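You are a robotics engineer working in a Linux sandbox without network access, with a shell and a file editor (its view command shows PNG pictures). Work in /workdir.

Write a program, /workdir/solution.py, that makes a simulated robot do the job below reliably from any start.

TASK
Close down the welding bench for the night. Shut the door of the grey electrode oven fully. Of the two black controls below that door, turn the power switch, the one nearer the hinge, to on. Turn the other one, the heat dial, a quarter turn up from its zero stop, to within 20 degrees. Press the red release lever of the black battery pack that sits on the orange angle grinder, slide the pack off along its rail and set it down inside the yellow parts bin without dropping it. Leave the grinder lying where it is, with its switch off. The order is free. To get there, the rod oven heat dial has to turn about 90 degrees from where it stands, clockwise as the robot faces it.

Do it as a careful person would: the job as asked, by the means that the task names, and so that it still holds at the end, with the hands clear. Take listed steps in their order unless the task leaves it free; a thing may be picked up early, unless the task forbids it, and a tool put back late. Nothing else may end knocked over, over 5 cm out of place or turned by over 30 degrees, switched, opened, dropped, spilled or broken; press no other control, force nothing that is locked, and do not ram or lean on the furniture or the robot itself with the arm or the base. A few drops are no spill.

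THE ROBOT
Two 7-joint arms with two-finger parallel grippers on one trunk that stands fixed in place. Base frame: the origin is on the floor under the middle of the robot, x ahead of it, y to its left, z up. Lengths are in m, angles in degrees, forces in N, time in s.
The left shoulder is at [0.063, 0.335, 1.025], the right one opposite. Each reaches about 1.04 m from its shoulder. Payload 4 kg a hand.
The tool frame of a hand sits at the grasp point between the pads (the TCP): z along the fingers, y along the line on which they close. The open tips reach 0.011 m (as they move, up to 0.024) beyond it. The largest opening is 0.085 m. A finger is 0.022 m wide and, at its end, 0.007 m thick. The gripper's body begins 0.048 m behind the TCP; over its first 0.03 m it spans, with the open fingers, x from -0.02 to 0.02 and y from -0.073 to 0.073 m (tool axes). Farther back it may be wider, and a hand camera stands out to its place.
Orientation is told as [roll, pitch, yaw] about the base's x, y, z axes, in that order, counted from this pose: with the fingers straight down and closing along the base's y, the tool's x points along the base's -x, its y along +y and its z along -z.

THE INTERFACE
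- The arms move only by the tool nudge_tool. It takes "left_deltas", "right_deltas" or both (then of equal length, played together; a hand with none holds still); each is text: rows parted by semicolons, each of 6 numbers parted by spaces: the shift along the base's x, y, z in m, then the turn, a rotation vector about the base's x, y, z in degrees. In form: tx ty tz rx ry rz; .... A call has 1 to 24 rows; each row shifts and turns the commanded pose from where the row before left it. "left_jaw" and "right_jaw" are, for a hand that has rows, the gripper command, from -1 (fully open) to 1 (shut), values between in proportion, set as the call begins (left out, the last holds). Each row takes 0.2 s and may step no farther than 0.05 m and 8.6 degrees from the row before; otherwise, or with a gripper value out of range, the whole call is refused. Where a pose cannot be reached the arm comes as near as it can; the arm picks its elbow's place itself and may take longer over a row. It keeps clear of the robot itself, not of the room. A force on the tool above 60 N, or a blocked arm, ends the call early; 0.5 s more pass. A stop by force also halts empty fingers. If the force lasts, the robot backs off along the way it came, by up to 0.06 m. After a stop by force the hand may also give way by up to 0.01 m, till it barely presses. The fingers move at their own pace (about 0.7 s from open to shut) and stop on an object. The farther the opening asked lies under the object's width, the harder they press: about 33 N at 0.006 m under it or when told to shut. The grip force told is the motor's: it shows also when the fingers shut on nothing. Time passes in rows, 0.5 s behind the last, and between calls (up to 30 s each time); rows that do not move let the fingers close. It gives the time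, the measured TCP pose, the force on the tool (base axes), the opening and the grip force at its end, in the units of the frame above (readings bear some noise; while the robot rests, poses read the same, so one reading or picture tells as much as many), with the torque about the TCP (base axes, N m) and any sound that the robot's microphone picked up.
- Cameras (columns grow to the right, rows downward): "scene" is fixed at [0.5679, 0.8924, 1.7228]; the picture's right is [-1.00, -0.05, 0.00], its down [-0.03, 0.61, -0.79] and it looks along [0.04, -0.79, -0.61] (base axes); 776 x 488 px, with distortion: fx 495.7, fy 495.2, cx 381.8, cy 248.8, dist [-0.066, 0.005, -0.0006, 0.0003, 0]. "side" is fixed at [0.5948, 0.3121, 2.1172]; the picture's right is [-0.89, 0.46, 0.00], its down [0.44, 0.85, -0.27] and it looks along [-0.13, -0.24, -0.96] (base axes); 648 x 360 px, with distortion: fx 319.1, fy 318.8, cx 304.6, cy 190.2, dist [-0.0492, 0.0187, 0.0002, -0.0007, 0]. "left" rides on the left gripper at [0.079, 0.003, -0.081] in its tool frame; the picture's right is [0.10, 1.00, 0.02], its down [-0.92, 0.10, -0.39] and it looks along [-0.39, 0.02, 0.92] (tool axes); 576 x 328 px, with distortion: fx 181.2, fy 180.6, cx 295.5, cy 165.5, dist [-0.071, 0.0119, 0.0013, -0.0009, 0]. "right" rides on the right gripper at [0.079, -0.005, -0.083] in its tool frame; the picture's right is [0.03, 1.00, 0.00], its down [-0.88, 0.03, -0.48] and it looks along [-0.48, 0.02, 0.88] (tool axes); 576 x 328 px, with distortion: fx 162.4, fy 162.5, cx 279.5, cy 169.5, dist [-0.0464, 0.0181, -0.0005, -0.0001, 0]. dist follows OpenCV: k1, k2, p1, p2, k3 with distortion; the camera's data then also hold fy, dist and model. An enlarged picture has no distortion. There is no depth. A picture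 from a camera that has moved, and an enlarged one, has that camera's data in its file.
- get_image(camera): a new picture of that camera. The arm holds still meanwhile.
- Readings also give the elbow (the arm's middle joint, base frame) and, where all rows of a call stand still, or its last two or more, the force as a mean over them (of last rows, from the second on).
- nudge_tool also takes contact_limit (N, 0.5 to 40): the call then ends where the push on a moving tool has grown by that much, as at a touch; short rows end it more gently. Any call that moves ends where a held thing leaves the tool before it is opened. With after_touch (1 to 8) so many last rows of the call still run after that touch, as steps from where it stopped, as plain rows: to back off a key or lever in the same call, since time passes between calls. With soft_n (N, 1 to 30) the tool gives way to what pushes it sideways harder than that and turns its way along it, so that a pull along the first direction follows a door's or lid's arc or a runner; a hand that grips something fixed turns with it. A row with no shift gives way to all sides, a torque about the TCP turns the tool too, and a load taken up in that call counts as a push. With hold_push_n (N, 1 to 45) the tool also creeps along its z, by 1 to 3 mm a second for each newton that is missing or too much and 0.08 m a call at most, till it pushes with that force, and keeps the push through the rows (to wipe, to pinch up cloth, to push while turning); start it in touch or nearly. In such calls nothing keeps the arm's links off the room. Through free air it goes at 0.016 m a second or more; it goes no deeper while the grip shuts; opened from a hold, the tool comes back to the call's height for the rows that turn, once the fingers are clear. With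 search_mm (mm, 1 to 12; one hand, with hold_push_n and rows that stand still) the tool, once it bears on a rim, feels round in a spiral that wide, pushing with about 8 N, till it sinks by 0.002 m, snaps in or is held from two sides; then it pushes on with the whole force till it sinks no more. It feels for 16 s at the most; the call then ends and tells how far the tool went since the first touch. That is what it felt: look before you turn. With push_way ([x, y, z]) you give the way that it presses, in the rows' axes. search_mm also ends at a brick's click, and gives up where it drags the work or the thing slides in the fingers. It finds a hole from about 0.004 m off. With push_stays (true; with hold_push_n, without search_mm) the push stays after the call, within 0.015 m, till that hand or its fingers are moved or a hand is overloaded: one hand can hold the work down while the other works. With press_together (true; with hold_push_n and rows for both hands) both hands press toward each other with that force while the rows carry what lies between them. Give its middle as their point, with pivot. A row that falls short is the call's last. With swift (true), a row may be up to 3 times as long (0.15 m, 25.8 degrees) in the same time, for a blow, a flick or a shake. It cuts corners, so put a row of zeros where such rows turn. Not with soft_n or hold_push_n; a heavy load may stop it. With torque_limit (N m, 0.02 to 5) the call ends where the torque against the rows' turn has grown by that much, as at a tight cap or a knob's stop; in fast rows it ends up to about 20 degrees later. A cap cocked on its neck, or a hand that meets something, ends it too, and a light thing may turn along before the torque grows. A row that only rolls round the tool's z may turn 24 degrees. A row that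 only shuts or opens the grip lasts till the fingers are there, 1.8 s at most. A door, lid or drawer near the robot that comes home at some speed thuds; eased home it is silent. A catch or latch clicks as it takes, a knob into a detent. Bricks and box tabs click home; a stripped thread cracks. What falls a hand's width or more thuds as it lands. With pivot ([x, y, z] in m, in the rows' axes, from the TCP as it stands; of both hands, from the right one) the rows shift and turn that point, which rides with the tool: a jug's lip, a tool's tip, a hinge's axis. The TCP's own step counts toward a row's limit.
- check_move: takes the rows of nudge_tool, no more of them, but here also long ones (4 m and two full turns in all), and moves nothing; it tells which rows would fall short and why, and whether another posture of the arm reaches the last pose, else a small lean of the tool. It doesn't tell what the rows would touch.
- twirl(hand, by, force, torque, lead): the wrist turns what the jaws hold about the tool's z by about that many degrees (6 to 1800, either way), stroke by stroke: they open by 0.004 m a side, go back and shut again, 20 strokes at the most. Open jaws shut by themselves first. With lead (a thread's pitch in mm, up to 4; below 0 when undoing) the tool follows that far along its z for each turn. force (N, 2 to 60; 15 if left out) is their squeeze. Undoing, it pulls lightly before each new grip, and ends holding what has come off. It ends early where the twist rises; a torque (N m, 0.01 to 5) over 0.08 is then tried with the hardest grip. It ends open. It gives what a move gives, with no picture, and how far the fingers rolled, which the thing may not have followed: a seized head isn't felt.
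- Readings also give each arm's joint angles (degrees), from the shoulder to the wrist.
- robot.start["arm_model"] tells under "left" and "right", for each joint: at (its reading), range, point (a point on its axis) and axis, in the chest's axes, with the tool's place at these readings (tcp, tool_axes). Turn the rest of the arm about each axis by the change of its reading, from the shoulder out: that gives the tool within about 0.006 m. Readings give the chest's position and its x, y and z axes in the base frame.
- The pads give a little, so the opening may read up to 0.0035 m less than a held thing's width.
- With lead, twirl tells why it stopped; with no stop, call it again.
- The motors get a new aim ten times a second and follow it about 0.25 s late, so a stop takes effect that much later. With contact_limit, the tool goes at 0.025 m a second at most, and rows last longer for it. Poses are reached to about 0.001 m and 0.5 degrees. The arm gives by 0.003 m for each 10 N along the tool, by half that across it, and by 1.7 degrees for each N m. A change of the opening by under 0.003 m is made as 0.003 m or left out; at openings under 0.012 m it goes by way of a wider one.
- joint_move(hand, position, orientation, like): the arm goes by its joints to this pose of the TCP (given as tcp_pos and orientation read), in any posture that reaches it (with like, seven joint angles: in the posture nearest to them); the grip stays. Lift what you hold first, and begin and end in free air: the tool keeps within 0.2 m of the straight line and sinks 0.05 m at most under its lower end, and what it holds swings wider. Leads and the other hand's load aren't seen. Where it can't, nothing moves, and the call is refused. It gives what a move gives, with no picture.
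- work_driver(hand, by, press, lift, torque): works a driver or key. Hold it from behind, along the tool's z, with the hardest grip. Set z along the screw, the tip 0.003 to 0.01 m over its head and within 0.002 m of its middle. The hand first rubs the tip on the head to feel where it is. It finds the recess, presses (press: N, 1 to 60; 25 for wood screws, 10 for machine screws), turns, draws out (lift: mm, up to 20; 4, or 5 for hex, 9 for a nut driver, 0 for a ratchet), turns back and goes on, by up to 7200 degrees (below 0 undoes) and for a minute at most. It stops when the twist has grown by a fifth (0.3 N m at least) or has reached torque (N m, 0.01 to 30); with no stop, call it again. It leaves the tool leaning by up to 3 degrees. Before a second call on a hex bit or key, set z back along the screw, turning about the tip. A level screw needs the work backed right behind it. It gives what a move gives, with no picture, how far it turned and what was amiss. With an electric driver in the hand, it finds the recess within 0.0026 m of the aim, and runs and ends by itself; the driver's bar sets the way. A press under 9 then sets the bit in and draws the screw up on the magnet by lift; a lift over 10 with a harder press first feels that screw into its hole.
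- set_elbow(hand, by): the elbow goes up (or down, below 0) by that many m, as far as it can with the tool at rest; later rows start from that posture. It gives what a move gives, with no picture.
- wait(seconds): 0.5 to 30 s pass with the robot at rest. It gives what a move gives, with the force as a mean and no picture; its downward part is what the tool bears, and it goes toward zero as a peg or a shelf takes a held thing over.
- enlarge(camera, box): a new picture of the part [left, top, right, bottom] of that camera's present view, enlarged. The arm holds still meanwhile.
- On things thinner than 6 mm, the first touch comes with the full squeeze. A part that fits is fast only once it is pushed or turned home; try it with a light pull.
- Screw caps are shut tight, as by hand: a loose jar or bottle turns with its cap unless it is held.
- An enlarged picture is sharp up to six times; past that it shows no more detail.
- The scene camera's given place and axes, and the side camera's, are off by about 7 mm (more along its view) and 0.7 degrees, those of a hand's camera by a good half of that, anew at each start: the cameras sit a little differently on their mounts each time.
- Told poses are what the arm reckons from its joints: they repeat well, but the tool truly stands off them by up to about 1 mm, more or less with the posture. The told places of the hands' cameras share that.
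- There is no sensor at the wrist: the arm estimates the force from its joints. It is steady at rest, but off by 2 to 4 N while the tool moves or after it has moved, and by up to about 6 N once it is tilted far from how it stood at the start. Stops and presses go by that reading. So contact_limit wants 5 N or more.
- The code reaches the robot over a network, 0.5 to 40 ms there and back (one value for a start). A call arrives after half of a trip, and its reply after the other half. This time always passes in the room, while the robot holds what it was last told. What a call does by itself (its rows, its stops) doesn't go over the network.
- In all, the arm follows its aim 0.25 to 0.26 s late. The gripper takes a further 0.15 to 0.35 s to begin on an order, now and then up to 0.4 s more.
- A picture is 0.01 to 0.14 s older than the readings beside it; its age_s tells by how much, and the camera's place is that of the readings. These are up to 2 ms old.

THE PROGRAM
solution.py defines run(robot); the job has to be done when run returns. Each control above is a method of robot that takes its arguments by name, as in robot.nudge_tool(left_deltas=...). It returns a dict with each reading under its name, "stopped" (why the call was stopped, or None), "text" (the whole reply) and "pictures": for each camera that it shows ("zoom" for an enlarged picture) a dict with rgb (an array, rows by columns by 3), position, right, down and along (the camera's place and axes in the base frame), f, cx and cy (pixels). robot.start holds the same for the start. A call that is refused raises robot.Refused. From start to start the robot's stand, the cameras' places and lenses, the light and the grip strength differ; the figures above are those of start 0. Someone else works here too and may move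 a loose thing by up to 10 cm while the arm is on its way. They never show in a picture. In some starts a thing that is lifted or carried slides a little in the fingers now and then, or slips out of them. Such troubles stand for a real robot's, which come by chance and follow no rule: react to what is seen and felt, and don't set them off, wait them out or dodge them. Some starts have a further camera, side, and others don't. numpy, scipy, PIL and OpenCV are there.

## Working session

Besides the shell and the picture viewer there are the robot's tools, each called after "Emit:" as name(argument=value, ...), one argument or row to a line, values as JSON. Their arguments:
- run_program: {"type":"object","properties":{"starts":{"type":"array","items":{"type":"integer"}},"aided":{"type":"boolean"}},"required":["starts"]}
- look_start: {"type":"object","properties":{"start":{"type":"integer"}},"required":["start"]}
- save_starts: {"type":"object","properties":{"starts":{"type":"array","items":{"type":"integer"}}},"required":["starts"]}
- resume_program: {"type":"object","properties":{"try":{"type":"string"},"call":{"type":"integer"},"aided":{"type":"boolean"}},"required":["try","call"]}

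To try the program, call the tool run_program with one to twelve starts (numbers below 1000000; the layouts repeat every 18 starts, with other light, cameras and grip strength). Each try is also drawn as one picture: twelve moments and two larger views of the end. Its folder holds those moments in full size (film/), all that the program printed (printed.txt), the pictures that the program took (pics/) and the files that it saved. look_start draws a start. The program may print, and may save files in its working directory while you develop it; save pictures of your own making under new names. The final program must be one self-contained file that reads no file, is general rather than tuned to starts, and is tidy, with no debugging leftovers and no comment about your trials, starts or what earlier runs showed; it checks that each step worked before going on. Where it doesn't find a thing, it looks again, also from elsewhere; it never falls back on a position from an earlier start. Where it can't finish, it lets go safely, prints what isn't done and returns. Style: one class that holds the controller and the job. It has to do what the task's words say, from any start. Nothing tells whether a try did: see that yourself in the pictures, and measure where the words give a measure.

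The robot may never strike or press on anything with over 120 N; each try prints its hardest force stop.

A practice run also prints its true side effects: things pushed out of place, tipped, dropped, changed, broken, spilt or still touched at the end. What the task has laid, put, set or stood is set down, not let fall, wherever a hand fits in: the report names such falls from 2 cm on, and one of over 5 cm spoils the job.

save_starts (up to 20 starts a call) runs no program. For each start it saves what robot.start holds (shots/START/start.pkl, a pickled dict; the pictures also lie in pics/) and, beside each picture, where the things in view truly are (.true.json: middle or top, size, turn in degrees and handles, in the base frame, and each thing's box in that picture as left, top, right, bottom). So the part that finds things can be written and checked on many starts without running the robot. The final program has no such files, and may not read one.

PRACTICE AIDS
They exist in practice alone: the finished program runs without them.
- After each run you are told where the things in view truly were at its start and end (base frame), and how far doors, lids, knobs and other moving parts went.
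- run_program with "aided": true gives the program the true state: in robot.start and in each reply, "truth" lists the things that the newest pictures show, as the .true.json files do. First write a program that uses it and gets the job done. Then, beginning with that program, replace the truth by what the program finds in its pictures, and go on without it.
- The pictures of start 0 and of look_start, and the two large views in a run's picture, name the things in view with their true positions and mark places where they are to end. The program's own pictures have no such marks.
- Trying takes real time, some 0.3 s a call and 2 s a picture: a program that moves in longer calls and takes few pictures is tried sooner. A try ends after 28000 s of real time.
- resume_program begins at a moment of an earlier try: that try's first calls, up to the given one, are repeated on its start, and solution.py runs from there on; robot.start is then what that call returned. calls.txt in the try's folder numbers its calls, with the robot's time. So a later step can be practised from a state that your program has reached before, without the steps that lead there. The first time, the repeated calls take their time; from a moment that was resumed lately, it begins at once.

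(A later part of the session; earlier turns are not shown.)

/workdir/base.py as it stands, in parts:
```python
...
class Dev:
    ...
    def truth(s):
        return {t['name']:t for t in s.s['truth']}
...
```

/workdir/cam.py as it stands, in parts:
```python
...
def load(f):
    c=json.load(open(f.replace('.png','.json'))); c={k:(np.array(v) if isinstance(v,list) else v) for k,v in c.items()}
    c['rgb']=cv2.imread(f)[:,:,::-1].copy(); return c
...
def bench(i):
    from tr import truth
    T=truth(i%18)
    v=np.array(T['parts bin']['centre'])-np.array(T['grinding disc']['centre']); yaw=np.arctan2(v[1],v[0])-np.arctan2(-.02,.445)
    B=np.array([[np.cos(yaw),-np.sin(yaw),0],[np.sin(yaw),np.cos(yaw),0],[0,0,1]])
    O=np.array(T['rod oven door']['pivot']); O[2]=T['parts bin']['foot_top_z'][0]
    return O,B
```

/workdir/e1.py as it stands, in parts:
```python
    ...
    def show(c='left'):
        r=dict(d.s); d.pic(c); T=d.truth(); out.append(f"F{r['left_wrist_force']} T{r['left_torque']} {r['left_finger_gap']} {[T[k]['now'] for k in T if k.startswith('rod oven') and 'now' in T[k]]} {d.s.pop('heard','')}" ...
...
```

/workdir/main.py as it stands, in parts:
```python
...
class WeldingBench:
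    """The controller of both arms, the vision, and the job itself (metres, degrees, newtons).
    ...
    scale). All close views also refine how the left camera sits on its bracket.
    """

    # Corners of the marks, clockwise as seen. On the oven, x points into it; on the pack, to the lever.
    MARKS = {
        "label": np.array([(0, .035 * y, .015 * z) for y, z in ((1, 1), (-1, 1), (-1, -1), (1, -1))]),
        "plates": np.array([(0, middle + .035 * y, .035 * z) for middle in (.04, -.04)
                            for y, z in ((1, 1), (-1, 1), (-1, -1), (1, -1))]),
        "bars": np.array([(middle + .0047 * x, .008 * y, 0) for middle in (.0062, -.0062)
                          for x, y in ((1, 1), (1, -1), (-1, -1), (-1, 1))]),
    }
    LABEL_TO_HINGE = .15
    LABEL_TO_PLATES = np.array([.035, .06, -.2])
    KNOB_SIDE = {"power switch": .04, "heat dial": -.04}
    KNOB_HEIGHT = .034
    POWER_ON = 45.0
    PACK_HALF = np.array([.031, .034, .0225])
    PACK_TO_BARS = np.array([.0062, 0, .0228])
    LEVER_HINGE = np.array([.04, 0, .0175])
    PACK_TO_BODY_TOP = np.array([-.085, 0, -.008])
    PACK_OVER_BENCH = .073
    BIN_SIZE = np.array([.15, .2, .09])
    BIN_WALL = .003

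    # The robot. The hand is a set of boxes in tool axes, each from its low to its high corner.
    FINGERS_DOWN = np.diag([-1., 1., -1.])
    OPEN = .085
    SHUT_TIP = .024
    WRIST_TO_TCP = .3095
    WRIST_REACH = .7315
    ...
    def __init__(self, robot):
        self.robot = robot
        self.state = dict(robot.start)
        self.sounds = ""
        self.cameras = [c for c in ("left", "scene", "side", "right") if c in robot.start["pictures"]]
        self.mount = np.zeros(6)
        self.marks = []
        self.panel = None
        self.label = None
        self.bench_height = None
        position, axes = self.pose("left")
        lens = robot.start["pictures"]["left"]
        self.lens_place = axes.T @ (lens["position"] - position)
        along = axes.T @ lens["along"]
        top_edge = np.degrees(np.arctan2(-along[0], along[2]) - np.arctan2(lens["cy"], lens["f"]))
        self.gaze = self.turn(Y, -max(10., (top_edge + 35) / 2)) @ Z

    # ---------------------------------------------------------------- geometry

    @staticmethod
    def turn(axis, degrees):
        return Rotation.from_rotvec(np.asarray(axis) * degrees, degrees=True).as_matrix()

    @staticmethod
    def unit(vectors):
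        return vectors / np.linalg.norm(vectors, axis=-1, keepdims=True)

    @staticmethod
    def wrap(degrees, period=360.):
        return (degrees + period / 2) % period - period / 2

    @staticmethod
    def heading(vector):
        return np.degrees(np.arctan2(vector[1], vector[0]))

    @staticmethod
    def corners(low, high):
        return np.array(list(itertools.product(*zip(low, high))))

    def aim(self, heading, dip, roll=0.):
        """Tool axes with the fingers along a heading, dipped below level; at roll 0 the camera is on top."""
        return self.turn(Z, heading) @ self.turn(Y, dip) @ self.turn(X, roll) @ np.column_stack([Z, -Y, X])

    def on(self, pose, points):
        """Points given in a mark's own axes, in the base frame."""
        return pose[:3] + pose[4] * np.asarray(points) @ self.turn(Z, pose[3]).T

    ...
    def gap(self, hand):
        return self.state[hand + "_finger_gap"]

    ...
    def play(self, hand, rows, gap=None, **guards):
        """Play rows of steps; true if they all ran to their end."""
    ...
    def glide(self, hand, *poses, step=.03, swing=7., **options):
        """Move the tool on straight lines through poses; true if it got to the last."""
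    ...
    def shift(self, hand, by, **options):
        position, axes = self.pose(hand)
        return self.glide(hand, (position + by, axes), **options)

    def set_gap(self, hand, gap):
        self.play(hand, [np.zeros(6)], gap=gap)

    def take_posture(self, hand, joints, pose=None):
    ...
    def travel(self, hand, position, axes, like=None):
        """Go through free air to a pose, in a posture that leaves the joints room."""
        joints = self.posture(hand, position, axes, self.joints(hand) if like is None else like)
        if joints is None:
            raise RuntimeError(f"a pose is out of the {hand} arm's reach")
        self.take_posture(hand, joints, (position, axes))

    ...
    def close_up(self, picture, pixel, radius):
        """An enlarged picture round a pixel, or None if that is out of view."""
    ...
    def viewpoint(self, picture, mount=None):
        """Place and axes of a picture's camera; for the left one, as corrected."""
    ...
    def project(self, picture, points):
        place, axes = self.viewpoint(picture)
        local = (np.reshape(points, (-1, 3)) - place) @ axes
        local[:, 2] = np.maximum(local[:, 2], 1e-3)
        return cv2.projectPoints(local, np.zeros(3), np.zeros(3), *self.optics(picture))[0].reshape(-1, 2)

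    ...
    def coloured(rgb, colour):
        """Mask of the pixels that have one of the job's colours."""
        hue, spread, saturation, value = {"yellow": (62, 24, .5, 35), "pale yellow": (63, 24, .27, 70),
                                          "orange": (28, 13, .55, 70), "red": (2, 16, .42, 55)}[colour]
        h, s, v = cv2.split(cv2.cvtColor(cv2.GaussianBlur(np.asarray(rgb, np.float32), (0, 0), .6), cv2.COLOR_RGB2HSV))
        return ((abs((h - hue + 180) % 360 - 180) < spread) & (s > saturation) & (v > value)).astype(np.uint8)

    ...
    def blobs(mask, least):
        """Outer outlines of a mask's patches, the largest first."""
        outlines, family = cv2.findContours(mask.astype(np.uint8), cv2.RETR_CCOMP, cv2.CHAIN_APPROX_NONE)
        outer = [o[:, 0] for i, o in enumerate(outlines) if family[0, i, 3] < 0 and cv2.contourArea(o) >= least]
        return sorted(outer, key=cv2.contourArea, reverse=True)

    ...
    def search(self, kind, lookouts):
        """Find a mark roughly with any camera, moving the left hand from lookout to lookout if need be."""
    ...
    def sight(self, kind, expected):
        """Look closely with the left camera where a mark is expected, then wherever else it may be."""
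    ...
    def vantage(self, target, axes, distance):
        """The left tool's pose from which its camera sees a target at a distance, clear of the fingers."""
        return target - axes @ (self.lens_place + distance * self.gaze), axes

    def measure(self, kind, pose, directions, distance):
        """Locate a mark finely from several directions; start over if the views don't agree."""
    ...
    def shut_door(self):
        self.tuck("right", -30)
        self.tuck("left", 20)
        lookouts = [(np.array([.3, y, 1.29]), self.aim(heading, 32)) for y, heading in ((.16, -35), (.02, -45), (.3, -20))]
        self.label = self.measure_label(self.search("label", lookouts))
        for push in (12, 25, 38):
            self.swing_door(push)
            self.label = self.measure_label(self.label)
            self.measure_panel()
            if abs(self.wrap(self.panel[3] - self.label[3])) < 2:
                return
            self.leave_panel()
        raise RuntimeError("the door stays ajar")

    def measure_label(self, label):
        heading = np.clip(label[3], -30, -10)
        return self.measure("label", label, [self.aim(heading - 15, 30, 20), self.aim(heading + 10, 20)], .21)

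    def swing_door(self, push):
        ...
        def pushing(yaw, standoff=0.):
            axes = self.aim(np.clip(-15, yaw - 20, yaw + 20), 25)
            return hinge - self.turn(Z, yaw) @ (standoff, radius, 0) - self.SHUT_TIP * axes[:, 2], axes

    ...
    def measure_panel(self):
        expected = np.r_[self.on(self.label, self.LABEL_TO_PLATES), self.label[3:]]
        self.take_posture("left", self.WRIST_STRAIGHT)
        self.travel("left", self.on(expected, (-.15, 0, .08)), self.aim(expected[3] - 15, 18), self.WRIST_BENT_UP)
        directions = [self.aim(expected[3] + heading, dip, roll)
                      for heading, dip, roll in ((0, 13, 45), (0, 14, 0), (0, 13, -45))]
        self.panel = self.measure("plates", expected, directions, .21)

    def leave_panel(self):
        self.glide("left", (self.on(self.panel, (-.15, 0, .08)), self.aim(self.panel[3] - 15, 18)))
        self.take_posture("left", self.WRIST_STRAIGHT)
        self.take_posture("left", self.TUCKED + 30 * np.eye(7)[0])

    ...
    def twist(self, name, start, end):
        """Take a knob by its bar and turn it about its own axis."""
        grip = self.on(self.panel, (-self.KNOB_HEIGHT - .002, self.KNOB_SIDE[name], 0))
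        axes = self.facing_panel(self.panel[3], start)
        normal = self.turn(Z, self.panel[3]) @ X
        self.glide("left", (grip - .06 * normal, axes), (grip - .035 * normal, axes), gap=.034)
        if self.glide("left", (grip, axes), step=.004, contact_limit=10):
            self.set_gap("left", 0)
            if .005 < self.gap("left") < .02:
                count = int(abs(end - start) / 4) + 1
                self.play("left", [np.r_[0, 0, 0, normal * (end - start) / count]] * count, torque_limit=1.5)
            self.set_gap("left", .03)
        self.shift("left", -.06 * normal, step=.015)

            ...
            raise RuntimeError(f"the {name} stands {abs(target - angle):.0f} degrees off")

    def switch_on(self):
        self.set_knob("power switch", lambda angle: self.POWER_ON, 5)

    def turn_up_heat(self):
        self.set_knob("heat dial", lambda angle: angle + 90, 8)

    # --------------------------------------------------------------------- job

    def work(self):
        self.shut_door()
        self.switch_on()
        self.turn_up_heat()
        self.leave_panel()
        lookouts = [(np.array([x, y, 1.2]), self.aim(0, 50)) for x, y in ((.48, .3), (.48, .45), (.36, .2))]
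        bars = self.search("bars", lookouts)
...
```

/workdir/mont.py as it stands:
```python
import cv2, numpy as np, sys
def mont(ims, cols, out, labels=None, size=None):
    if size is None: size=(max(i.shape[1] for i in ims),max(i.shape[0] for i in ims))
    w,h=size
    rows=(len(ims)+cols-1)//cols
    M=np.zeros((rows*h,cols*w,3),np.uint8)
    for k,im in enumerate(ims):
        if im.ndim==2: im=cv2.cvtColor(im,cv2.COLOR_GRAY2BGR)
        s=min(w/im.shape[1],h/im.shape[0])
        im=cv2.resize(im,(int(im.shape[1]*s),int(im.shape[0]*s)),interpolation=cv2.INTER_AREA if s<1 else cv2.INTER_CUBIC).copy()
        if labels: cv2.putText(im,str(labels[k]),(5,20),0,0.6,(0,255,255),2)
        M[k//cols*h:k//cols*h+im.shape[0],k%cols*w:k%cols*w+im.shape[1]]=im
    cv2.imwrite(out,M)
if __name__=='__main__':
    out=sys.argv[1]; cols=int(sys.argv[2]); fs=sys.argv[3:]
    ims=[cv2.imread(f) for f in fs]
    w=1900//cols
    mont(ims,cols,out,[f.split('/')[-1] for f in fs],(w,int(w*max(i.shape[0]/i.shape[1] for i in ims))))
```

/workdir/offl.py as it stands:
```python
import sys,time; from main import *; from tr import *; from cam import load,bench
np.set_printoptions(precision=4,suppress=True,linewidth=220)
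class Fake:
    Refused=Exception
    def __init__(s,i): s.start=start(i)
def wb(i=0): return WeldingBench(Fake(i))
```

```bash
cd /workdir && python3 - <<'E'
s=open('main.py').read()

s=s.replace('''        "bars": np.array([(middle + .0047 * x, .008 * y, 0) for middle in (.0062, -.0062)''','''        "bars": np.array([(middle + .0048 * x, .00815 * y, 0) for middle in (.0063, -.0063)''')

# door
s=s.replace('''        lookouts = [(np.array([.3, y, 1.29]), self.aim(heading, 32)) for y, heading in ((.16, -35), (.02, -45), (.3, -20))]
''','''        lookouts = [(np.array([x, y, 1.31]), self.aim(heading, 38))
                    for x, y, heading in ((.36, .08, -40), (.3, -.06, -55), (.42, .25, -15))]
''')
s=s.replace('''        heading = np.clip(label[3], -30, -10)
        return self.measure("label", label, [self.aim(heading - 15, 30, 20), self.aim(heading + 10, 20)], .21)
''','''        heading = (label[3] + self.heading(label[:3] - self.shoulder("left"))) / 2
        return self.measure("label", label, [self.aim(heading - 15, 42, 20), self.aim(heading + 15, 42, -20)], .21)
''')
s=s.replace('''            axes = self.aim(np.clip(-15, yaw - 20, yaw + 20), 25)
''','''            axes = self.aim(np.clip(-35, yaw - 15, yaw + 15), 40)
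''')
s=s.replace('''((0, 13, 45), (0, 14, 0), (0, 13, -45))]
        self.panel = self.measure("plates", expected, directions, .21)''','''((0, 14, 30), (0, 14, 0), (-12, 14, -30))]
        self.panel = self.measure("plates", expected, directions, .225)''')
s=s.replace("(-self.KNOB_HEIGHT - .002, self.KNOB_SIDE[name], 0)","(-self.KNOB_HEIGHT - .009, self.KNOB_SIDE[name], 0)")

a=s.index("    # --------------------------------------------------------------------- job")
s=s[:a]+'''    # --------------------------------------------------------------------- bin

    def bin_outline(self, picture, pose):
        """Inward normals of the planes through the camera that bound the bin's silhouette."""
        place, axes = self.viewpoint(picture)
        rays = self.on(pose, self.corners(self.BIN_SIZE * (-.5, -.5, 0), self.BIN_SIZE * (.5, .5, 1))) - place
        normals = self.unit(np.array([np.cross(*pair) for pair in itertools.permutations(rays @ axes, 2)]))
        return normals[(normals @ (rays @ axes).T).min(1) > -1e-9]

    def fit_bin(self, picture, guess=None):
        """Pose of the bin from its yellow outline, of which a part may be hidden; None if nothing fits."""
        place, axes = self.viewpoint(picture)
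        mask = cv2.morphologyEx(self.coloured(picture["rgb"], "pale yellow"), cv2.MORPH_OPEN, np.ones((3, 3), np.uint8))
        best, best_share = None, .3
        for outline in self.blobs(mask, 300)[:4]:
            outline = outline[((outline > 1) & (outline < np.array(mask.shape[::-1]) - 2)).all(1)]
            if len(outline) < 40:
                continue
            bearings = self.bearings(picture, outline[::len(outline) // 200 + 1])
            ray = axes @ self.unit(bearings.mean(0))
            distance = (self.bench_height + .7 * self.BIN_SIZE[2] - place[2]) / min(ray[2], -.05)
            middle = place + distance * ray
            if np.linalg.norm(middle - self.shoulder("left")) > 1.15:
                continue

            def outside(values):
                normals = self.bin_outline(picture, np.r_[values[:2], self.bench_height, values[2:]])
                return -distance * (bearings @ normals.T).min(1)

            def misfit(values, slack):
                beyond = outside(values)
                return np.r_[np.where(beyond > 0, np.arcsinh(beyond / slack), np.tanh(beyond / slack)),
                             (values[3] - 1) * 3e4 * slack]

            for values in [np.r_[middle[:2], yaw, 1] for yaw in (0, 60, 120)] if guess is None else [guess[[0, 1, 3, 4]]]:
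                for slack in (.03, .008, .003) if guess is None else (.008, .003):
                    values = least_squares(misfit, values, x_scale=(.01, .01, 5, .02), args=(slack,), max_nfev=15).x
                beyond = outside(values)
                share = (abs(beyond) < .004).mean() - 3 * (beyond > .008).mean()
                if share > best_share:
                    best, best_share = np.r_[values[:2], self.bench_height, self.wrap(values[2], 180), values[3]], share
        return best

    def look_at_bin(self, pose, turned=0.):
        """A picture of the whole bin, with its floor, from the left hand."""
        axes = self.aim(self.heading(pose[:3] - self.shoulder("left")) + turned, 52)
        self.travel("left", *self.within_reach(*self.vantage(self.on(pose, self.BIN_SIZE * (0, 0, .7)), axes, .33)))
        return self.picture("left")

    def locate_bin(self):
        """Find the bin, near where it was last seen or else with any camera, and measure it from close by."""
        def rough_poses():
            yield self.bin
            for lookout in self.bench_lookouts():
                self.travel("left", *lookout)
                for camera in self.cameras:
                    yield self.fit_bin(self.picture(camera))

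        for pose in rough_poses():
            for _ in range(3):
                if pose is None:
                    break
                expected, pose = pose, self.fit_bin(self.look_at_bin(pose))
                if pose is not None and np.linalg.norm(pose[:3] - expected[:3]) < .025:
                    self.bin = pose
                    return
        raise RuntimeError("no camera shows the parts bin")

    def plan_set_down(self, held):
        """The tool pose that stands the held pack on the bin's floor with room and little tilt, and its merit."""
        offset, pack_axes = held
        pack = offset + self.corners(-self.PACK_HALF, self.PACK_HALF + .009 * X) @ pack_axes.T
        upright = self.turn(Z, -self.heading(pack_axes[2])) @ pack_axes.T
        inner = self.BIN_SIZE * (.5, .5, 1) * self.bin[4] - self.BIN_WALL * (X + Y)
        rim = np.array([side for along in np.linspace(-1, 1, 21) for end in (-1, 1)
                        for side in ((along, end, 1), (end, along, 1))]) * inner
        spots = np.array([(x, y, 0) for x in np.linspace(-.04, .04, 21) for y in np.linspace(-.06, .06, 17)])
        bin_axes = self.turn(Z, self.bin[3])
        shoulder = (self.shoulder("left") - self.bin[:3]) @ bin_axes
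        best, best_merit = None, -np.inf
        for tilt, swing in itertools.product(sorted(range(-20, 25, 4), key=abs), (0, -10, 10, -20, 20, -35, 35)):
            cost = .0004 * abs(tilt) + .00001 * abs(swing)
            axes = self.turn(Z, self.heading(-shoulder) + swing) @ self.turn(Y, tilt) @ upright
            hanging = pack @ axes.T
            places = spots - axes @ offset * (1, 1, 0) + (self.BIN_WALL - hanging[:, 2].min()) * Z
            room = (inner - abs(places[:, None] + hanging).max(1))[:, :2].min(1)
            stretch = np.linalg.norm(places - self.WRIST_TO_TCP * axes[:, 2] - shoulder, axis=1)
            hopeful = (stretch < self.WRIST_REACH) & (np.minimum(room, .014) - cost > best_merit)
            if not hopeful.any():
                continue
            places, room = places[hopeful], room[hopeful]
            beyond = abs(((rim - places[:, None]) @ axes)[:, :, None] - self.HAND_BOXES.mean(1))
            beyond = np.maximum(beyond - np.ptp(self.HAND_BOXES, axis=1) / 2, 0)
            room = np.minimum(room, np.linalg.norm(beyond, axis=3).min((1, 2)))
            merit = min(room.max(), .014) - cost
            if room.max() > .002 and merit > best_merit:
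                best, best_merit = (self.bin[:3] + bin_axes @ places[room.argmax()], bin_axes @ axes), merit
        return best, best_merit

    # -------------------------------------------------------------------- pack

    def within_reach(self, position, axes):
        """A left tool pose, leant toward the shoulder just as far as the arm's length demands."""
        hinge = self.unit(np.cross(axes[:, 2], position - self.shoulder("left")))
        for lean in np.arange(0, 60, .25):
            if self.stretch("left", position, self.turn(hinge, lean) @ axes) <= self.WRIST_REACH:
                return position, self.turn(hinge, lean) @ axes
        raise RuntimeError("a place is out of the left arm's reach")

    def bench_lookouts(self):
        return [(np.array([x, y, 1.22]), self.aim(heading, 48))
                for x, y, heading in ((.55, .3, -5), (.62, .42, 0), (.4, .25, -10), (.45, .55, 15))]

    def measure_pack(self, bars):
        heading = self.heading(bars[:3] - self.shoulder("left"))
        directions = [self.aim(heading + 10, 52), self.aim(heading - 15, 65, 30), self.aim(heading - 55, 55)]
        return self.measure("bars", bars, directions, .2)

    def plan_grasp(self, bars):
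        """A grip from end to end of the pack, tipped so that the far pad presses the lever in.

        The hand leans sideways as far as the arm needs, and as suits the bin.
        """
        middle, pack_axes = self.on(bars, -self.PACK_TO_BARS), self.turn(Z, bars[3])
        position = middle + pack_axes @ self.PACK_TO_GRIP
        side = 1 if (self.shoulder("left") - middle) @ pack_axes[:, 1] > -.1 else -1
        down = np.column_stack([-side * Y, -side * X, -Z])
        plans = []
        for tip, skew in ((12, 0), (11, 3), (10, 6), (8, 9), (6, 12)):
            for lean in range(20, 56):
                grip = self.turn(Z, side * skew) @ self.turn(Y, tip) @ self.turn(X, -side * lean) @ down
                if self.stretch("left", position + self.RAIL * Z, pack_axes @ grip) < self.WRIST_REACH:
                    merit = max(self.plan_set_down((-self.PACK_TO_GRIP @ grip, grip.T))[1], -.001 * lean)
                    plans.append((merit - .00004 * skew ** 2, pack_axes @ grip))
                    break
        if not plans:
            raise RuntimeError("the pack is out of reach")
        return position, max(plans, key=lambda plan: plan[0])[1]

    def stays(self, bars):
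        """Whether the pack still is where it was measured."""
        seen = self.sight("bars", bars)
        if seen is None:
            return False
        picture, bearings = seen[1]
        place, axes = self.viewpoint(picture)
        return np.linalg.norm(np.cross(bearings, (self.on(bars, self.MARKS["bars"]) - place) @ axes), axis=1).max() < .002

    def holding_pose(self, bars, height):
        """The right tool's pose with its shut fingertips over the grinder's body, between switch and pack."""
        spot = self.on(bars, self.PACK_TO_BODY_TOP - self.PACK_TO_BARS)
        axes = self.aim(50 + np.clip(bars[3], -10, 10), 50, 45)
        tips = self.corners((-.01, -.006, self.SHUT_TIP), (.01, .006, self.SHUT_TIP)) @ axes.T
        return spot + height * Z - tips[tips[:, 2].argmin()], axes

    def pull_pack(self, bars):
        """Hold the grinder down, squeeze the lever and draw the pack up its rail; true if it came off."""
        position, axes = self.plan_grasp(bars)
        rise = self.unit(Z - axes[2, 1] * axes[:, 1])
        roomy = position + .002 * self.turn(Z, bars[3]) @ X
        hover = self.within_reach(roomy + .05 * rise, axes)
        self.set_gap("left", self.OPEN)
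        self.travel("left", *self.within_reach(roomy + .09 * rise, axes))
        self.glide("left", hover)
        self.set_gap("right", 0)
        over, pressing = self.holding_pose(bars, .03)
        waiting = over - .12 * pressing[:, 2] - .05 * X
        self.travel("right", waiting + (-.1, -.1, .12), pressing)
        self.glide("right", (waiting, pressing), (over, pressing))
        pulled = False
        if self.stays(bars):
            self.play("right", [np.r_[-.003 * Z, 0, 0, 0]] * 15, contact_limit=8, after_touch=1)
            if self.stays(bars) and self.glide("left", (roomy + self.RAIL * rise, axes), (roomy, axes), step=.005, contact_limit=10):
                self.glide("left", (position, axes), gap=0)
                self.set_gap("left", 0)
                if self.holds_pack():
                    pulled = self.shift("left", self.RAIL * Z, step=.002, contact_limit=40) and self.holds_pack()
                if not pulled:
                    self.glide("left", (position, axes), step=.003, contact_limit=40)
                    self.set_gap("left", self.OPEN)
            self.glide("left", self.within_reach(position + .05 * Z, axes) if pulled else hover, step=.01)
        self.glide("right", (over, pressing), (waiting, pressing), (waiting + (-.1, -.1, .12), pressing))
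        self.take_posture("right", self.TUCKED - 30 * np.eye(7)[0])
        return pulled

    def holds_pack(self):
        return .055 < self.gap("left") < .082

    def pack_in_hand(self, held):
        """Where the pack sits in the left tool's frame, by its charge bars; None if they don't show."""
        position, axes = self.pose("left")
        bars = self.PACK_TO_BARS + self.MARKS["bars"]

        def moved(values):
            return held[0] + .01 * values[:3], self.turn(values[3:], 10) @ held[1]

        def pixels(picture, values):
            offset, pack_axes = moved(values)
            return self.project(picture, position + (offset + bars @ pack_axes.T) @ axes.T)

        picture = self.picture("left")
        expected = pixels(picture, np.zeros(6))
        picture = self.close_up(picture, expected.mean(0), 1.5 * np.ptp(expected, axis=0).max())
        outlines = [] if picture is None else self.outlines(picture, "bars")
        if not outlines:
            return None
        seen = min(outlines, key=lambda outline: (outline - pixels(picture, np.zeros(6))).std(0).sum())
        fit = least_squares(lambda values: np.r_[(pixels(picture, values) - seen).ravel(), values * (2, 2, 2, 6, 2, 6)],
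                            np.zeros(6))
        return moved(fit.x) if abs(fit.fun[:16]).max() < 3 else None

    def set_pack_down(self, held):
        """Carry the pack over the bin, lower it till it stands, and let go."""
        position, axes = self.pose("left")
        position[2] = self.bench_height + self.BIN_SIZE[2] + .07
        self.glide("left", self.within_reach(position, axes), step=.015)
        for _ in range(4):
            held = self.pack_in_hand(held) or held
            plan = self.plan_set_down(held)[0]
            if plan is None:
                raise RuntimeError("the bin is out of reach")
            way = [self.within_reach(plan[0] + height * Z, plan[1]) for height in (.125, .1, .075, .05, .03, .012)]
            self.glide("left", (self.pose("left")[0], way[0][1]), way[0], step=.02, swing=5)
            seen = self.fit_bin(self.picture("left"), self.bin)
            break
        self.glide("left", *way[1:], step=.006, contact_limit=7)
        self.glide("left", (plan[0] - .015 * Z, plan[1]), step=.0015, contact_limit=6)
        self.set_gap("left", self.OPEN)
        self.glide("left", *way[::-1], step=.012)
        self.look_at_bin(self.bin)

    def stow_pack(self):
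        bars = self.measure_pack(self.search("bars", self.bench_lookouts()))
        self.bench_height = self.on(bars, -self.PACK_TO_BARS - self.PACK_OVER_BENCH * Z)[2]
        self.locate_bin()
        for _ in range(2):
            if self.pull_pack(bars):
                position, axes = self.pose("left")
                pack_axes = axes.T @ self.turn(Z, bars[3])
                self.set_pack_down((-pack_axes @ self.PACK_TO_GRIP, pack_axes))
                return
            bars = self.measure_pack(self.search("bars", self.bench_lookouts()))

    # --------------------------------------------------------------------- job

    def work(self):
        self.shut_door()
        self.switch_on()
        self.turn_up_heat()
        self.leave_panel()
        self.stow_pack()


def run(robot):
    WeldingBench(robot).work()
'''
s=s.replace('''    PACK_OVER_BENCH = .073
''','''    PACK_TO_GRIP = np.array([.0035, 0, .01])
    PACK_OVER_BENCH = .073
    RAIL = .025
''').replace('''        self.bench_height = None
''','''        self.bin = None
        self.bench_height = None
''')
open('main.py','w').write(s)
E
cat > tmp/b.py <<'E'
from offl import *
import glob
for d in sorted(glob.glob('runs/01[45]_start[0126]')):
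    i=int(d.split('start')[1]); w=wb(i); T=truth(i); w.bench_height=T['parts bin']['foot_top_z'][0]
    f=sorted(glob.glob(d+'/pics/*_left.png'))[-1]; p=load(f); p['camera']='left'
    t=time.time(); r=w.fit_bin(p); print(i,r,T['parts bin']['centre'],T['parts bin']['yaw'],time.time()-t)
for i in range(18):
    w=wb(i); T=truth(i); O,B=bench(i); w.bench_height=O[2]; yaw=np.degrees(np.arctan2(B[1,0],B[0,0]))
    out=[]
    for c in w.cameras:
        r=w.fit_bin(dict(w.state['pictures'][c],camera=c)); out.append(c+':'+('-' if r is None else '%.3f'%np.linalg.norm(r[:2]-T['parts bin']['centre'][:2])))
    w.bin=np.r_[T['parts bin']['centre'][:2],O[2],yaw,1]; bars=np.r_[np.array(T['battery pack']['centre'])+B@w.PACK_TO_BARS,yaw,1]
    t=time.time(); p,R=w.plan_grasp(bars); g=B.T@R; t=time.time()-t
    e=Rotation.from_matrix(g@np.column_stack([-Y,-X,-Z]).T).as_euler('ZYX',degrees=True)
    pl,m=w.plan_set_down((-w.PACK_TO_GRIP@g,g.T))
    print(i,*out,e.round(0),'merit %.4f'%m,'t %.1f'%t,pl and ((pl[0]-w.bin[:3])@B,'tilt',np.degrees(np.arccos(min(1,(pl[1]@g.T)[2,2]))).round()))
E
python3 tmp/b.py
```

```text
0 [  0.723    0.2633   0.904  -86.4507   1.    ] [0.886, 0.307, 0.949] -176.0 1.4367220401763916
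1 [0.8387 0.1962 0.901  0.9171 0.988 ] [0.84, 0.199, 0.946] -179.0 0.6580560207366943
2 [0.8653 0.2283 0.892  6.403  0.9924] [0.863, 0.226, 0.937] -173.0 0.6011416912078857
6 [ 0.9034  0.2461  0.897  -5.9055  0.9844] [0.903, 0.248, 0.942] 175.0 0.6529593467712402
0 left:0.722 scene:0.030 side:0.050 right:0.243 [  3.  11. -20.] merit 0.0075 t 0.2 (array([-0.0159, -0.019 ,  0.0355]), 'tilt', np.float64(0.0))
1 left:0.005 scene:0.014 side:0.004 right:0.324 [ -0.  12. -20.] merit 0.0116 t 0.3 (array([-0.0193, -0.0119,  0.0387]), 'tilt', np.float64(4.0))
2 left:0.004 scene:0.017 side:0.884 right:0.325 [ -0.  12. -20.] merit 0.0122 t 0.2 (array([-0.0191, -0.0044,  0.0387]), 'tilt', np.float64(4.0))
3 left:0.008 scene:0.029 side:0.019 right:0.849 [  3.  11. -20.] merit 0.0117 t 0.3 (array([-0.0114, -0.0118,  0.0386]), 'tilt', np.float64(4.0))
4 left:0.904 scene:0.025 side:0.084 right:1.003 [  3.  11. -41.] merit 0.0037 t 1.1 (array([-0.0096,  0.0029,  0.0429]), 'tilt', np.float64(12.0))
5 left:0.001 scene:0.012 side:0.060 right:- [ -0.  12. -36.] merit 0.0075 t 0.4 (array([-0.0137, -0.0123,  0.0436]), 'tilt', np.float64(12.0))
6 left:0.013 scene:- side:0.002 right:- [  3.  11. -42.] merit 0.0051 t 0.5 (array([-0.0127, -0.0125,  0.045 ]), 'tilt', np.float64(16.0))
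7 left:0.018 scene:- side:- right:1.046 [ -0.  12. -20.] merit 0.0063 t 0.3 (array([-0.0199,  0.0035,  0.0355]), 'tilt', np.float64(0.0))
8 left:0.016 scene:0.006 side:0.011 right:0.317 [  3.  11. -20.] merit 0.0118 t 0.2 (array([-0.0153, -0.0118,  0.0386]), 'tilt', np.float64(4.0))
9 left:0.011 scene:- side:0.011 right:0.940 [  3.  11. -28.] merit 0.0065 t 0.6 (array([-0.0149, -0.0118,  0.0384]), 'tilt', np.float64(4.0))
10 left:1.021 scene:0.012 side:- right:0.326 [  3.  11. -20.] merit 0.0122 t 0.3 (array([-0.0153, -0.0043,  0.0386]), 'tilt', np.float64(4.0))
11 left:0.023 scene:0.013 side:0.007 right:0.362 [  3.  11. -20.] merit 0.0120 t 0.2 (array([-0.0152, -0.0043,  0.0386]), 'tilt', np.float64(4.0))
12 left:0.022 scene:- side:- right:0.284 [  0.  12. -24.] merit 0.0050 t 0.4 (array([-0.0159, -0.004 ,  0.0355]), 'tilt', np.float64(0.0))
13 left:0.014 scene:0.010 side:0.004 right:1.051 [  3.  11. -47.] merit 0.0022 t 0.5 (array([-0.0088,  0.0028,  0.0447]), 'tilt', np.float64(16.0))
14 left:0.776 scene:0.012 side:0.009 right:0.029 [  3.  11. -20.] merit 0.0116 t 0.3 (array([-0.0114, -0.0043,  0.0386]), 'tilt', np.float64(4.0))
15 left:0.018 scene:0.007 side:- right:0.357 [  3.  11. -20.] merit 0.0122 t 0.2 (array([-0.0191, -0.0118,  0.0386]), 'tilt', np.float64(4.0))
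16 left:0.007 scene:0.005 side:0.013 right:0.257 [  0.  12. -28.] merit 0.0062 t 0.3 (array([-0.0151, -0.0118,  0.0385]), 'tilt', np.float64(4.0))
17 left:0.006 scene:0.018 side:0.010 right:0.929 [ -0.  12. -26.] merit 0.0071 t 0.3 (array([-0.0152,  0.0032,  0.0385]), 'tilt', np.float64(4.0))
```

```bash
cd /workdir && cat > tmp/b2.py <<'E'
from offl import *
from mont import mont
w=wb(0); ims=[]
for f in ['runs/014_start0/pics/096_left.png']+[f'shots/{i}/pics/'+n for i,c in ((6,'scene'),(7,'scene'),(9,'scene'),(12,'scene'),(7,'side'),(12,'side'),(4,'left')) for n in __import__('os').listdir(f'shots/{i}/pics') if n.endswith(c+'.png')]:
    p=load(f); m=w.coloured(p['rgb'],'pale yellow'); im=p['rgb'][...,::-1].copy(); ims.append(im.copy()); im[m>0]=(255,0,255); ims.append(im)
mont(ims,4,'tmp/m.png',size=(400,240))
# colour statistics of the bin
rows=[]
import os,json,glob
for i in sorted(int(x) for x in os.listdir('shots')):
    w=wb(i); T=truth(i)
    for c in ('left','scene','side'):
        if c not in w.cameras: continue
        p=dict(w.state['pictures'][c],camera=c); P=np.array(T['parts bin']['centre'])+np.random.uniform(-1,1,(300,3))*[.05,.07,.03]
        px=w.project(p,P); h,wd=p['rgb'].shape[:2]; px=px[(px[:,0]>0)&(px[:,1]>0)&(px[:,0]<wd-1)&(px[:,1]<h-1)].astype(int)
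        hsv=cv2.cvtColor(cv2.GaussianBlur(p['rgb'].astype(np.float32),(0,0),.6),cv2.COLOR_RGB2HSV)[px[:,1],px[:,0]]
        k=(abs(hsv[:,0]-63)<24)&(hsv[:,1]>.2)&(hsv[:,2]>50)
        if k.sum()>200: rows.append(np.r_[np.percentile(hsv[k],(5,50,95),axis=0).T.ravel()])
print(len(rows)); print(np.percentile(rows,(0,10,50,90,100),axis=0).round(2))
E
python3 tmp/b2.py
```

```text
113
[[ 39.66  42.27  47.27   0.23   0.34   0.39  60.42 134.03 188.3 ]
 [ 46.04  49.4   50.71   0.36   0.4    0.47  79.99 181.79 202.1 ]
 [ 53.81  56.75  58.61   0.44   0.47   0.55 149.31 207.01 224.45]
 [ 62.31  64.02  66.29   0.51   0.54   0.65 185.2  229.14 242.26]
 [ 67.22  68.55  70.07   0.54   0.57   0.82 231.84 254.05 254.98]]
```

View /workdir/tmp/m.png

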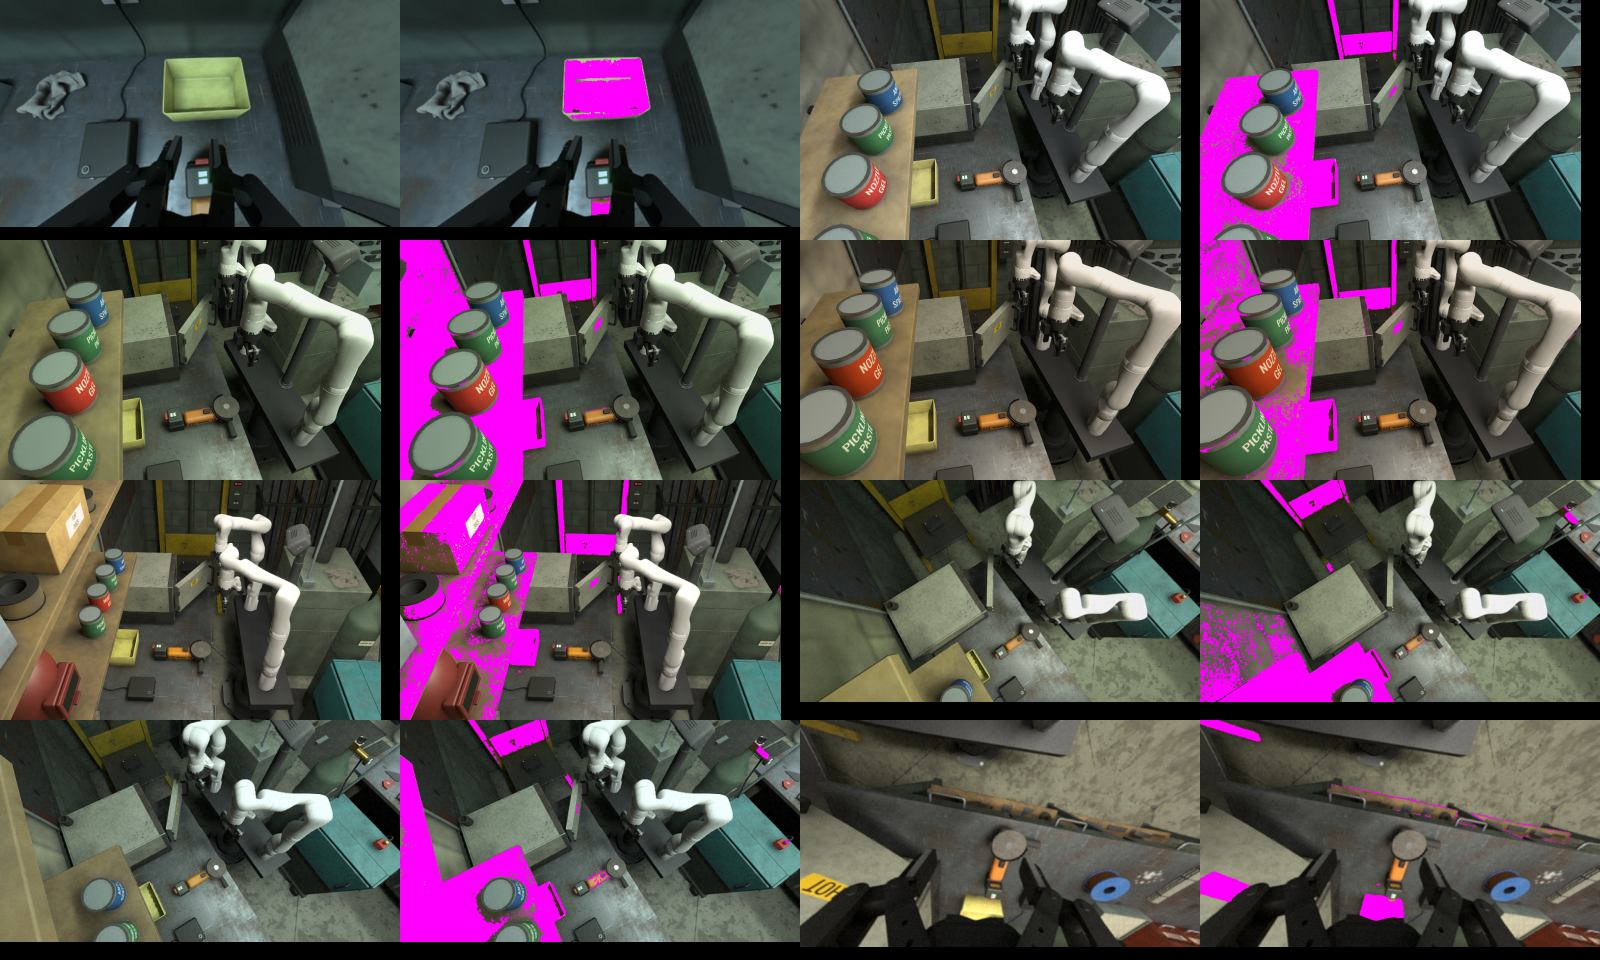

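```bash
cd /workdir && python3 - <<'E'
s=open('main.py').read()
a=s.index("    @staticmethod\n    def coloured("); b=s.index("    @staticmethod\n    def blobs(")
s=s[:a]+'''    @staticmethod
    def balanced(rgb):
        """A picture with less grain and without its colour cast; most of the room is grey."""
        rgb = cv2.GaussianBlur(np.asarray(rgb, np.float32), (0, 0), .6)
        shades = rgb[::4, ::4].reshape(-1, 3) + 1
        shades = shades[shades.sum(1) >= np.median(shades.sum(1))]
        return rgb / np.median(shades / shades.mean(1, keepdims=True), axis=0).clip(.75, 1.25)

    def coloured(self, rgb, colour):
        """Mask of the pixels that have one of the job's colours."""
        hue, spread, saturation, value = {"yellow": (55, 22, .45, 35), "orange": (28, 13, .5, 70), "red": (0, 16, .4, 55)}[colour]
        h, s, v = cv2.split(cv2.cvtColor(self.balanced(rgb), cv2.COLOR_RGB2HSV))
        return ((abs(self.wrap(h - hue)) < spread) & (s > saturation) & (v > value)).astype(np.uint8)

'''+s[b:]
a=s.index("    def bin_outline("); b=s.index("    def look_at_bin(")
s=s[:a]+'''    def bin_corners(self, pose):
        return self.on(pose, self.corners((-.5, -.5, 0), (.5, .5, 1)) * self.BIN_SIZE)

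    def bin_mask(self, picture):
        red, green, blue = cv2.split(self.balanced(picture["rgb"]))
        yellowness = np.minimum(red, green) - blue - .5 * np.maximum(red - green, 0)
        mask = (yellowness > max(18, .35 * np.percentile(yellowness, 99.5))) & (yellowness > .15 * green)
        return cv2.morphologyEx(mask.astype(np.uint8), cv2.MORPH_CLOSE, np.ones((5, 5), np.uint8))

    def fit_outline(self, picture, outline, guess):
        """Fit the bin's silhouette to an outline that may be partly hidden; gives the pose and a score."""
        place, axes = self.viewpoint(picture)
        rays = self.bearings(picture, outline[::len(outline) // 200 + 1]) @ axes.T
        ahead = self.unit(rays.mean(0))
        distance = (self.bench_height + .7 * self.BIN_SIZE[2] - place[2]) / min(ahead[2], -.05)

        def outside(values):
            corners = self.bin_corners(np.insert(values, 2, self.bench_height)) - place
            sides = self.unit(np.cross(corners[:, None], corners)[~np.eye(8, dtype=bool)])
            return -distance * (rays @ sides[(sides @ corners.T).min(1) > -1e-9].T).min(1)

        def misfit(values, slack):
            beyond = outside(values) / slack
            return np.r_[np.where(beyond > 0, np.arcsinh(beyond), np.tanh(beyond)), (values[3] - 1) * 3e4 * slack]

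        fits = []
        for yaw in (0, 60, 120) if guess is None else guess[3:4]:
            values = np.r_[(place + distance * ahead if guess is None else guess)[:2], yaw, 1]
            for slack in (.03, .008, .003) if guess is None else (.008, .003):
                values = least_squares(misfit, values, x_scale=(.01, .01, 5, .02), args=(slack,), max_nfev=15).x
            beyond, pose = outside(values), np.r_[values[:2], self.bench_height, self.wrap(values[2], 180), values[3]]
            fits.append((pose, (abs(beyond) < .004).mean() - 3 * (beyond > .008).mean()))
        return max(fits, key=lambda fit: fit[1])

    def fit_bin(self, picture, guess=None):
        """Pose of the bin from the largest yellow patch of a picture that has its shape, or None."""
        mask = self.bin_mask(picture)
        size = np.array(mask.shape[::-1])
        for outline in self.blobs(mask, 300)[:4]:
            free = outline[((outline > 2) & (outline < size - 3)).all(1)]
            if len(free) < 40:
                continue
            pose, score = self.fit_outline(picture, free, guess)
            silhouette = cv2.convexHull(self.project(picture, self.bin_corners(pose)).clip(0, size).astype(np.float32))
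            filled = guess is not None or cv2.contourArea(outline) > .4 * cv2.contourArea(silhouette)
            if score > .3 and filled and np.linalg.norm(pose[:3] - self.shoulder("left")) < 1.1:
                return pose
        return None

'''+s[b:]
open('main.py','w').write(s)
E
python3 tmp/b.py | cut -c1-110; cat main.py dev.py > solution.py
```

```text
0 [0.8944 0.3071 0.904  3.5102 0.9791] [0.886, 0.307, 0.949] -176.0 0.21857786178588867
1 [0.8393 0.1961 0.901  0.8034 0.9799] [0.84, 0.199, 0.946] -179.0 0.2247912883758545
2 [0.8678 0.2286 0.892  6.663  0.983 ] [0.863, 0.226, 0.937] -173.0 0.2147059440612793
6 [ 0.9056  0.2461  0.897  -5.6177  0.9813] [0.903, 0.248, 0.942] 175.0 0.09292483329772949
0 left:0.005 scene:0.031 side:- right:- [  3.  11. -20.] merit 0.0075 t 0.2 (array([-0.0159, -0.019 ,  0.0355]
1 left:0.010 scene:0.017 side:0.003 right:- [ -0.  12. -20.] merit 0.0116 t 0.2 (array([-0.0193, -0.0119,  0.0
2 left:0.017 scene:0.017 side:0.013 right:- [ -0.  12. -20.] merit 0.0122 t 0.2 (array([-0.0191, -0.0044,  0.0
3 left:0.012 scene:0.026 side:- right:1.036 [  3.  11. -20.] merit 0.0117 t 0.3 (array([-0.0114, -0.0118,  0.0
4 left:0.103 scene:0.024 side:0.087 right:- [  3.  11. -41.] merit 0.0037 t 1.0 (array([-0.0096,  0.0029,  0.0
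5 left:0.007 scene:0.013 side:0.058 right:- [ -0.  12. -36.] merit 0.0075 t 0.4 (array([-0.0137, -0.0123,  0.0
6 left:0.020 scene:- side:0.003 right:- [  3.  11. -42.] merit 0.0051 t 0.4 (array([-0.0127, -0.0125,  0.045 ]
7 left:0.025 scene:0.081 side:- right:- [ -0.  12. -20.] merit 0.0063 t 0.3 (array([-0.0199,  0.0035,  0.0355]
8 left:0.021 scene:0.008 side:0.011 right:- [  3.  11. -20.] merit 0.0118 t 0.2 (array([-0.0153, -0.0118,  0.0
9 left:0.596 scene:- side:0.011 right:- [  3.  11. -28.] merit 0.0065 t 0.6 (array([-0.0149, -0.0118,  0.0384]
10 left:0.009 scene:0.013 side:- right:- [  3.  11. -20.] merit 0.0122 t 0.2 (array([-0.0153, -0.0043,  0.0386
11 left:0.025 scene:0.014 side:0.006 right:- [  3.  11. -20.] merit 0.0120 t 0.2 (array([-0.0152, -0.0043,  0.
12 left:0.025 scene:0.039 side:0.080 right:- [  0.  12. -24.] merit 0.0050 t 0.3 (array([-0.0159, -0.004 ,  0.
13 left:0.017 scene:0.012 side:0.005 right:- [  3.  11. -47.] merit 0.0022 t 0.5 (array([-0.0088,  0.0028,  0.
14 left:0.012 scene:0.014 side:0.076 right:- [  3.  11. -20.] merit 0.0116 t 0.3 (array([-0.0114, -0.0043,  0.
15 left:0.021 scene:0.006 side:0.015 right:- [  3.  11. -20.] merit 0.0122 t 0.2 (array([-0.0191, -0.0118,  0.
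16 left:0.016 scene:0.007 side:0.014 right:- [  0.  12. -28.] merit 0.0062 t 0.3 (array([-0.0151, -0.0118,  0.
17 left:0.014 scene:0.017 side:0.010 right:1.054 [ -0.  12. -26.] merit 0.0071 t 0.3 (array([-0.0152,  0.0032,
```

Emit:
run_program(
  starts=[0,13],
  aided=true,
)

```text
start 0: the program ran to its end; ended at 209 s after 109 calls; force stops 0; side effects: none; picture: runs/016_start0/film.png
truly, at the start (base frame, m): rod oven door middle [0.498, -0.078, 1.125], turned to 41.9 degrees (shut 0.0, open 110.0); rod oven power switch middle [0.614, 0.019, 0.964], turned to -0.0 degrees (shut 0.0, open 90.0); rod oven heat dial middle [0.619, -0.061, 0.964], turned to -0.0 degrees (shut 0.0, open 120.0); angle grinder middle [0.556, 0.335, 0.945], turned -176.0 degrees; battery pack middle [0.67, 0.313, 0.977], turned -176.0 degrees; parts bin middle [0.886, 0.307, 0.949], turned -176.0 degrees; grinding disc middle [0.441, 0.298, 0.981], turned to 0.0 degrees (shut 0.0, open 360.0); angle grinder switch middle [0.531, 0.304, 0.973], slid to 0.0 (shut 0.0, open 0.012)
truly, at the end (base frame, m): rod oven door middle [0.619, -0.104, 1.125], turned to -0.0 degrees (shut 0.0, open 110.0); rod oven power switch middle [0.614, 0.018, 0.964], turned to 90.0 degrees (shut 0.0, open 90.0); rod oven heat dial middle [0.619, -0.062, 0.964], turned to 91.1 degrees (shut 0.0, open 120.0); angle grinder middle [0.556, 0.335, 0.945], turned -176.0 degrees; battery pack middle [0.882, 0.296, 0.93], turned -89.0 degrees; parts bin middle [0.886, 0.307, 0.949], turned -176.0 degrees; angle grinder switch middle [0.531, 0.304, 0.973], slid to 0.0 (shut 0.0, open 0.012); first battery pack release middle [0.881, 0.334, 0.938], turned to -0.0 degrees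 (shut 0.0, open 14.0); battery charger middle [0.732, 0.548, 0.929], turned -86.0 degrees; grinding disc middle [0.441, 0.298, 0.981], turned to 0.0 degrees (shut 0.0, open 360.0); battery charger plug middle [1.058, 0.509, 1.104], turned -86.0 degrees; battery charger cord middle [0.97, 0.528, 0.942]; tin of anti spatter middle [0.842, 0.297, 1.549], turned -91.0 degrees; tin of pickling paste middle [0.844, 0.414, 1.549], turned -85.0 degrees
truly, parts that move: rod oven door turns from 0 (shut) to 110 (open) degrees: 41.9 at the start, -0 to 41.9 on the way, -0 at the end; rod oven power switch turns from 0 (shut) to 90 (open) degrees: -0 at the start, -0 to 90 on the way, 90 at the end; rod oven heat dial turns from 0 (shut) to 120 (open) degrees: -0 at the start, -0 to 91.1 on the way, 91.1 at the end; grinding disc turns from 0 (shut) to 360 (open) degrees: 0 at the start, 0 to 0 on the way, 0 at the end; angle grinder switch slides from 0 (shut) to 12 (open) mm: 0 at the start, 0 to 0 on the way, 0 at the end; first battery pack release turns from 0 (shut) to 14 (open) degrees: -0 at the start, -0 to 12.7 on the way, -0 at the end; welding bench fourth drawer slides from 0 (shut) to 340 (open) mm: 0 at the start, 0 to 0 on the way, 0 at the end; welding bench third drawer slides from 0 (shut) to 340 (open) mm: 0 at the start, 0 to 0 on the way, 0 at the end

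start 13: the program ran to its end; ended at 209 s after 110 calls; force stops 0; side effects: none; picture: runs/016_start13/film.png
truly, at the start (base frame, m): rod oven door middle [0.472, -0.145, 1.129], turned to 39.4 degrees (shut 0.0, open 110.0); rod oven power switch middle [0.598, -0.064, 0.968], turned to -0.0 degrees (shut 0.0, open 90.0); rod oven heat dial middle [0.59, -0.143, 0.968], turned to -0.0 degrees (shut 0.0, open 120.0); angle grinder middle [0.594, 0.257, 0.949], turned 174.0 degrees; battery pack middle [0.703, 0.217, 0.981], turned 174.0 degrees; parts bin middle [0.914, 0.175, 0.953], turned 174.0 degrees; grinding disc middle [0.474, 0.24, 0.985], turned to 0.0 degrees (shut 0.0, open 360.0); angle grinder switch middle [0.563, 0.231, 0.976], slid to 0.0 (shut 0.0, open 0.012)
truly, at the end (base frame, m): rod oven door middle [0.582, -0.185, 1.129], turned to -0.0 degrees (shut 0.0, open 110.0); rod oven power switch middle [0.598, -0.064, 0.968], turned to 90.0 degrees (shut 0.0, open 90.0); rod oven heat dial middle [0.589, -0.144, 0.968], turned to 91.0 degrees (shut 0.0, open 120.0); angle grinder middle [0.594, 0.257, 0.949], turned 174.0 degrees; battery pack middle [0.905, 0.148, 0.934], turned -96.0 degrees; parts bin middle [0.915, 0.175, 0.953], turned 174.0 degrees; angle grinder switch middle [0.564, 0.23, 0.976], slid to 0.0 (shut 0.0, open 0.012); first battery pack release middle [0.909, 0.185, 0.942], turned to -0.0 degrees (shut 0.0, open 14.0); battery charger middle [0.803, 0.437, 0.933], turned -96.0 degrees; grinding disc middle [0.474, 0.24, 0.985], turned to 0.0 degrees (shut 0.0, open 360.0); battery charger plug middle [1.118, 0.345, 1.108], turned -96.0 degrees; battery charger cord middle [1.034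, 0.378, 0.946]; tin of anti spatter middle [0.869, 0.173, 1.553], turned -100.0 degrees; tin of pickling paste middle [0.891, 0.287, 1.553], turned -95.0 degrees
truly, parts that move: rod oven door turns from 0 (shut) to 110 (open) degrees: 39.4 at the start, -0 to 39.4 on the way, -0 at the end; rod oven power switch turns from 0 (shut) to 90 (open) degrees: -0 at the start, -0 to 90 on the way, 90 at the end; rod oven heat dial turns from 0 (shut) to 120 (open) degrees: -0 at the start, -0 to 91 on the way, 91 at the end; grinding disc turns from 0 (shut) to 360 (open) degrees: 0 at the start, 0 to 0 on the way, 0 at the end; angle grinder switch slides from 0 (shut) to 12 (open) mm: 0 at the start, 0 to 0 on the way, 0 at the end; first battery pack release turns from 0 (shut) to 14 (open) degrees: -0 at the start, -0 to 12.6 on the way, -0 at the end; welding bench fourth drawer slides from 0 (shut) to 340 (open) mm: 0 at the start, 0 to 0 on the way, 0 at the end; welding bench third drawer slides from 0 (shut) to 340 (open) mm: 0 at the start, 0 to 0 on the way, 0 at the end
```

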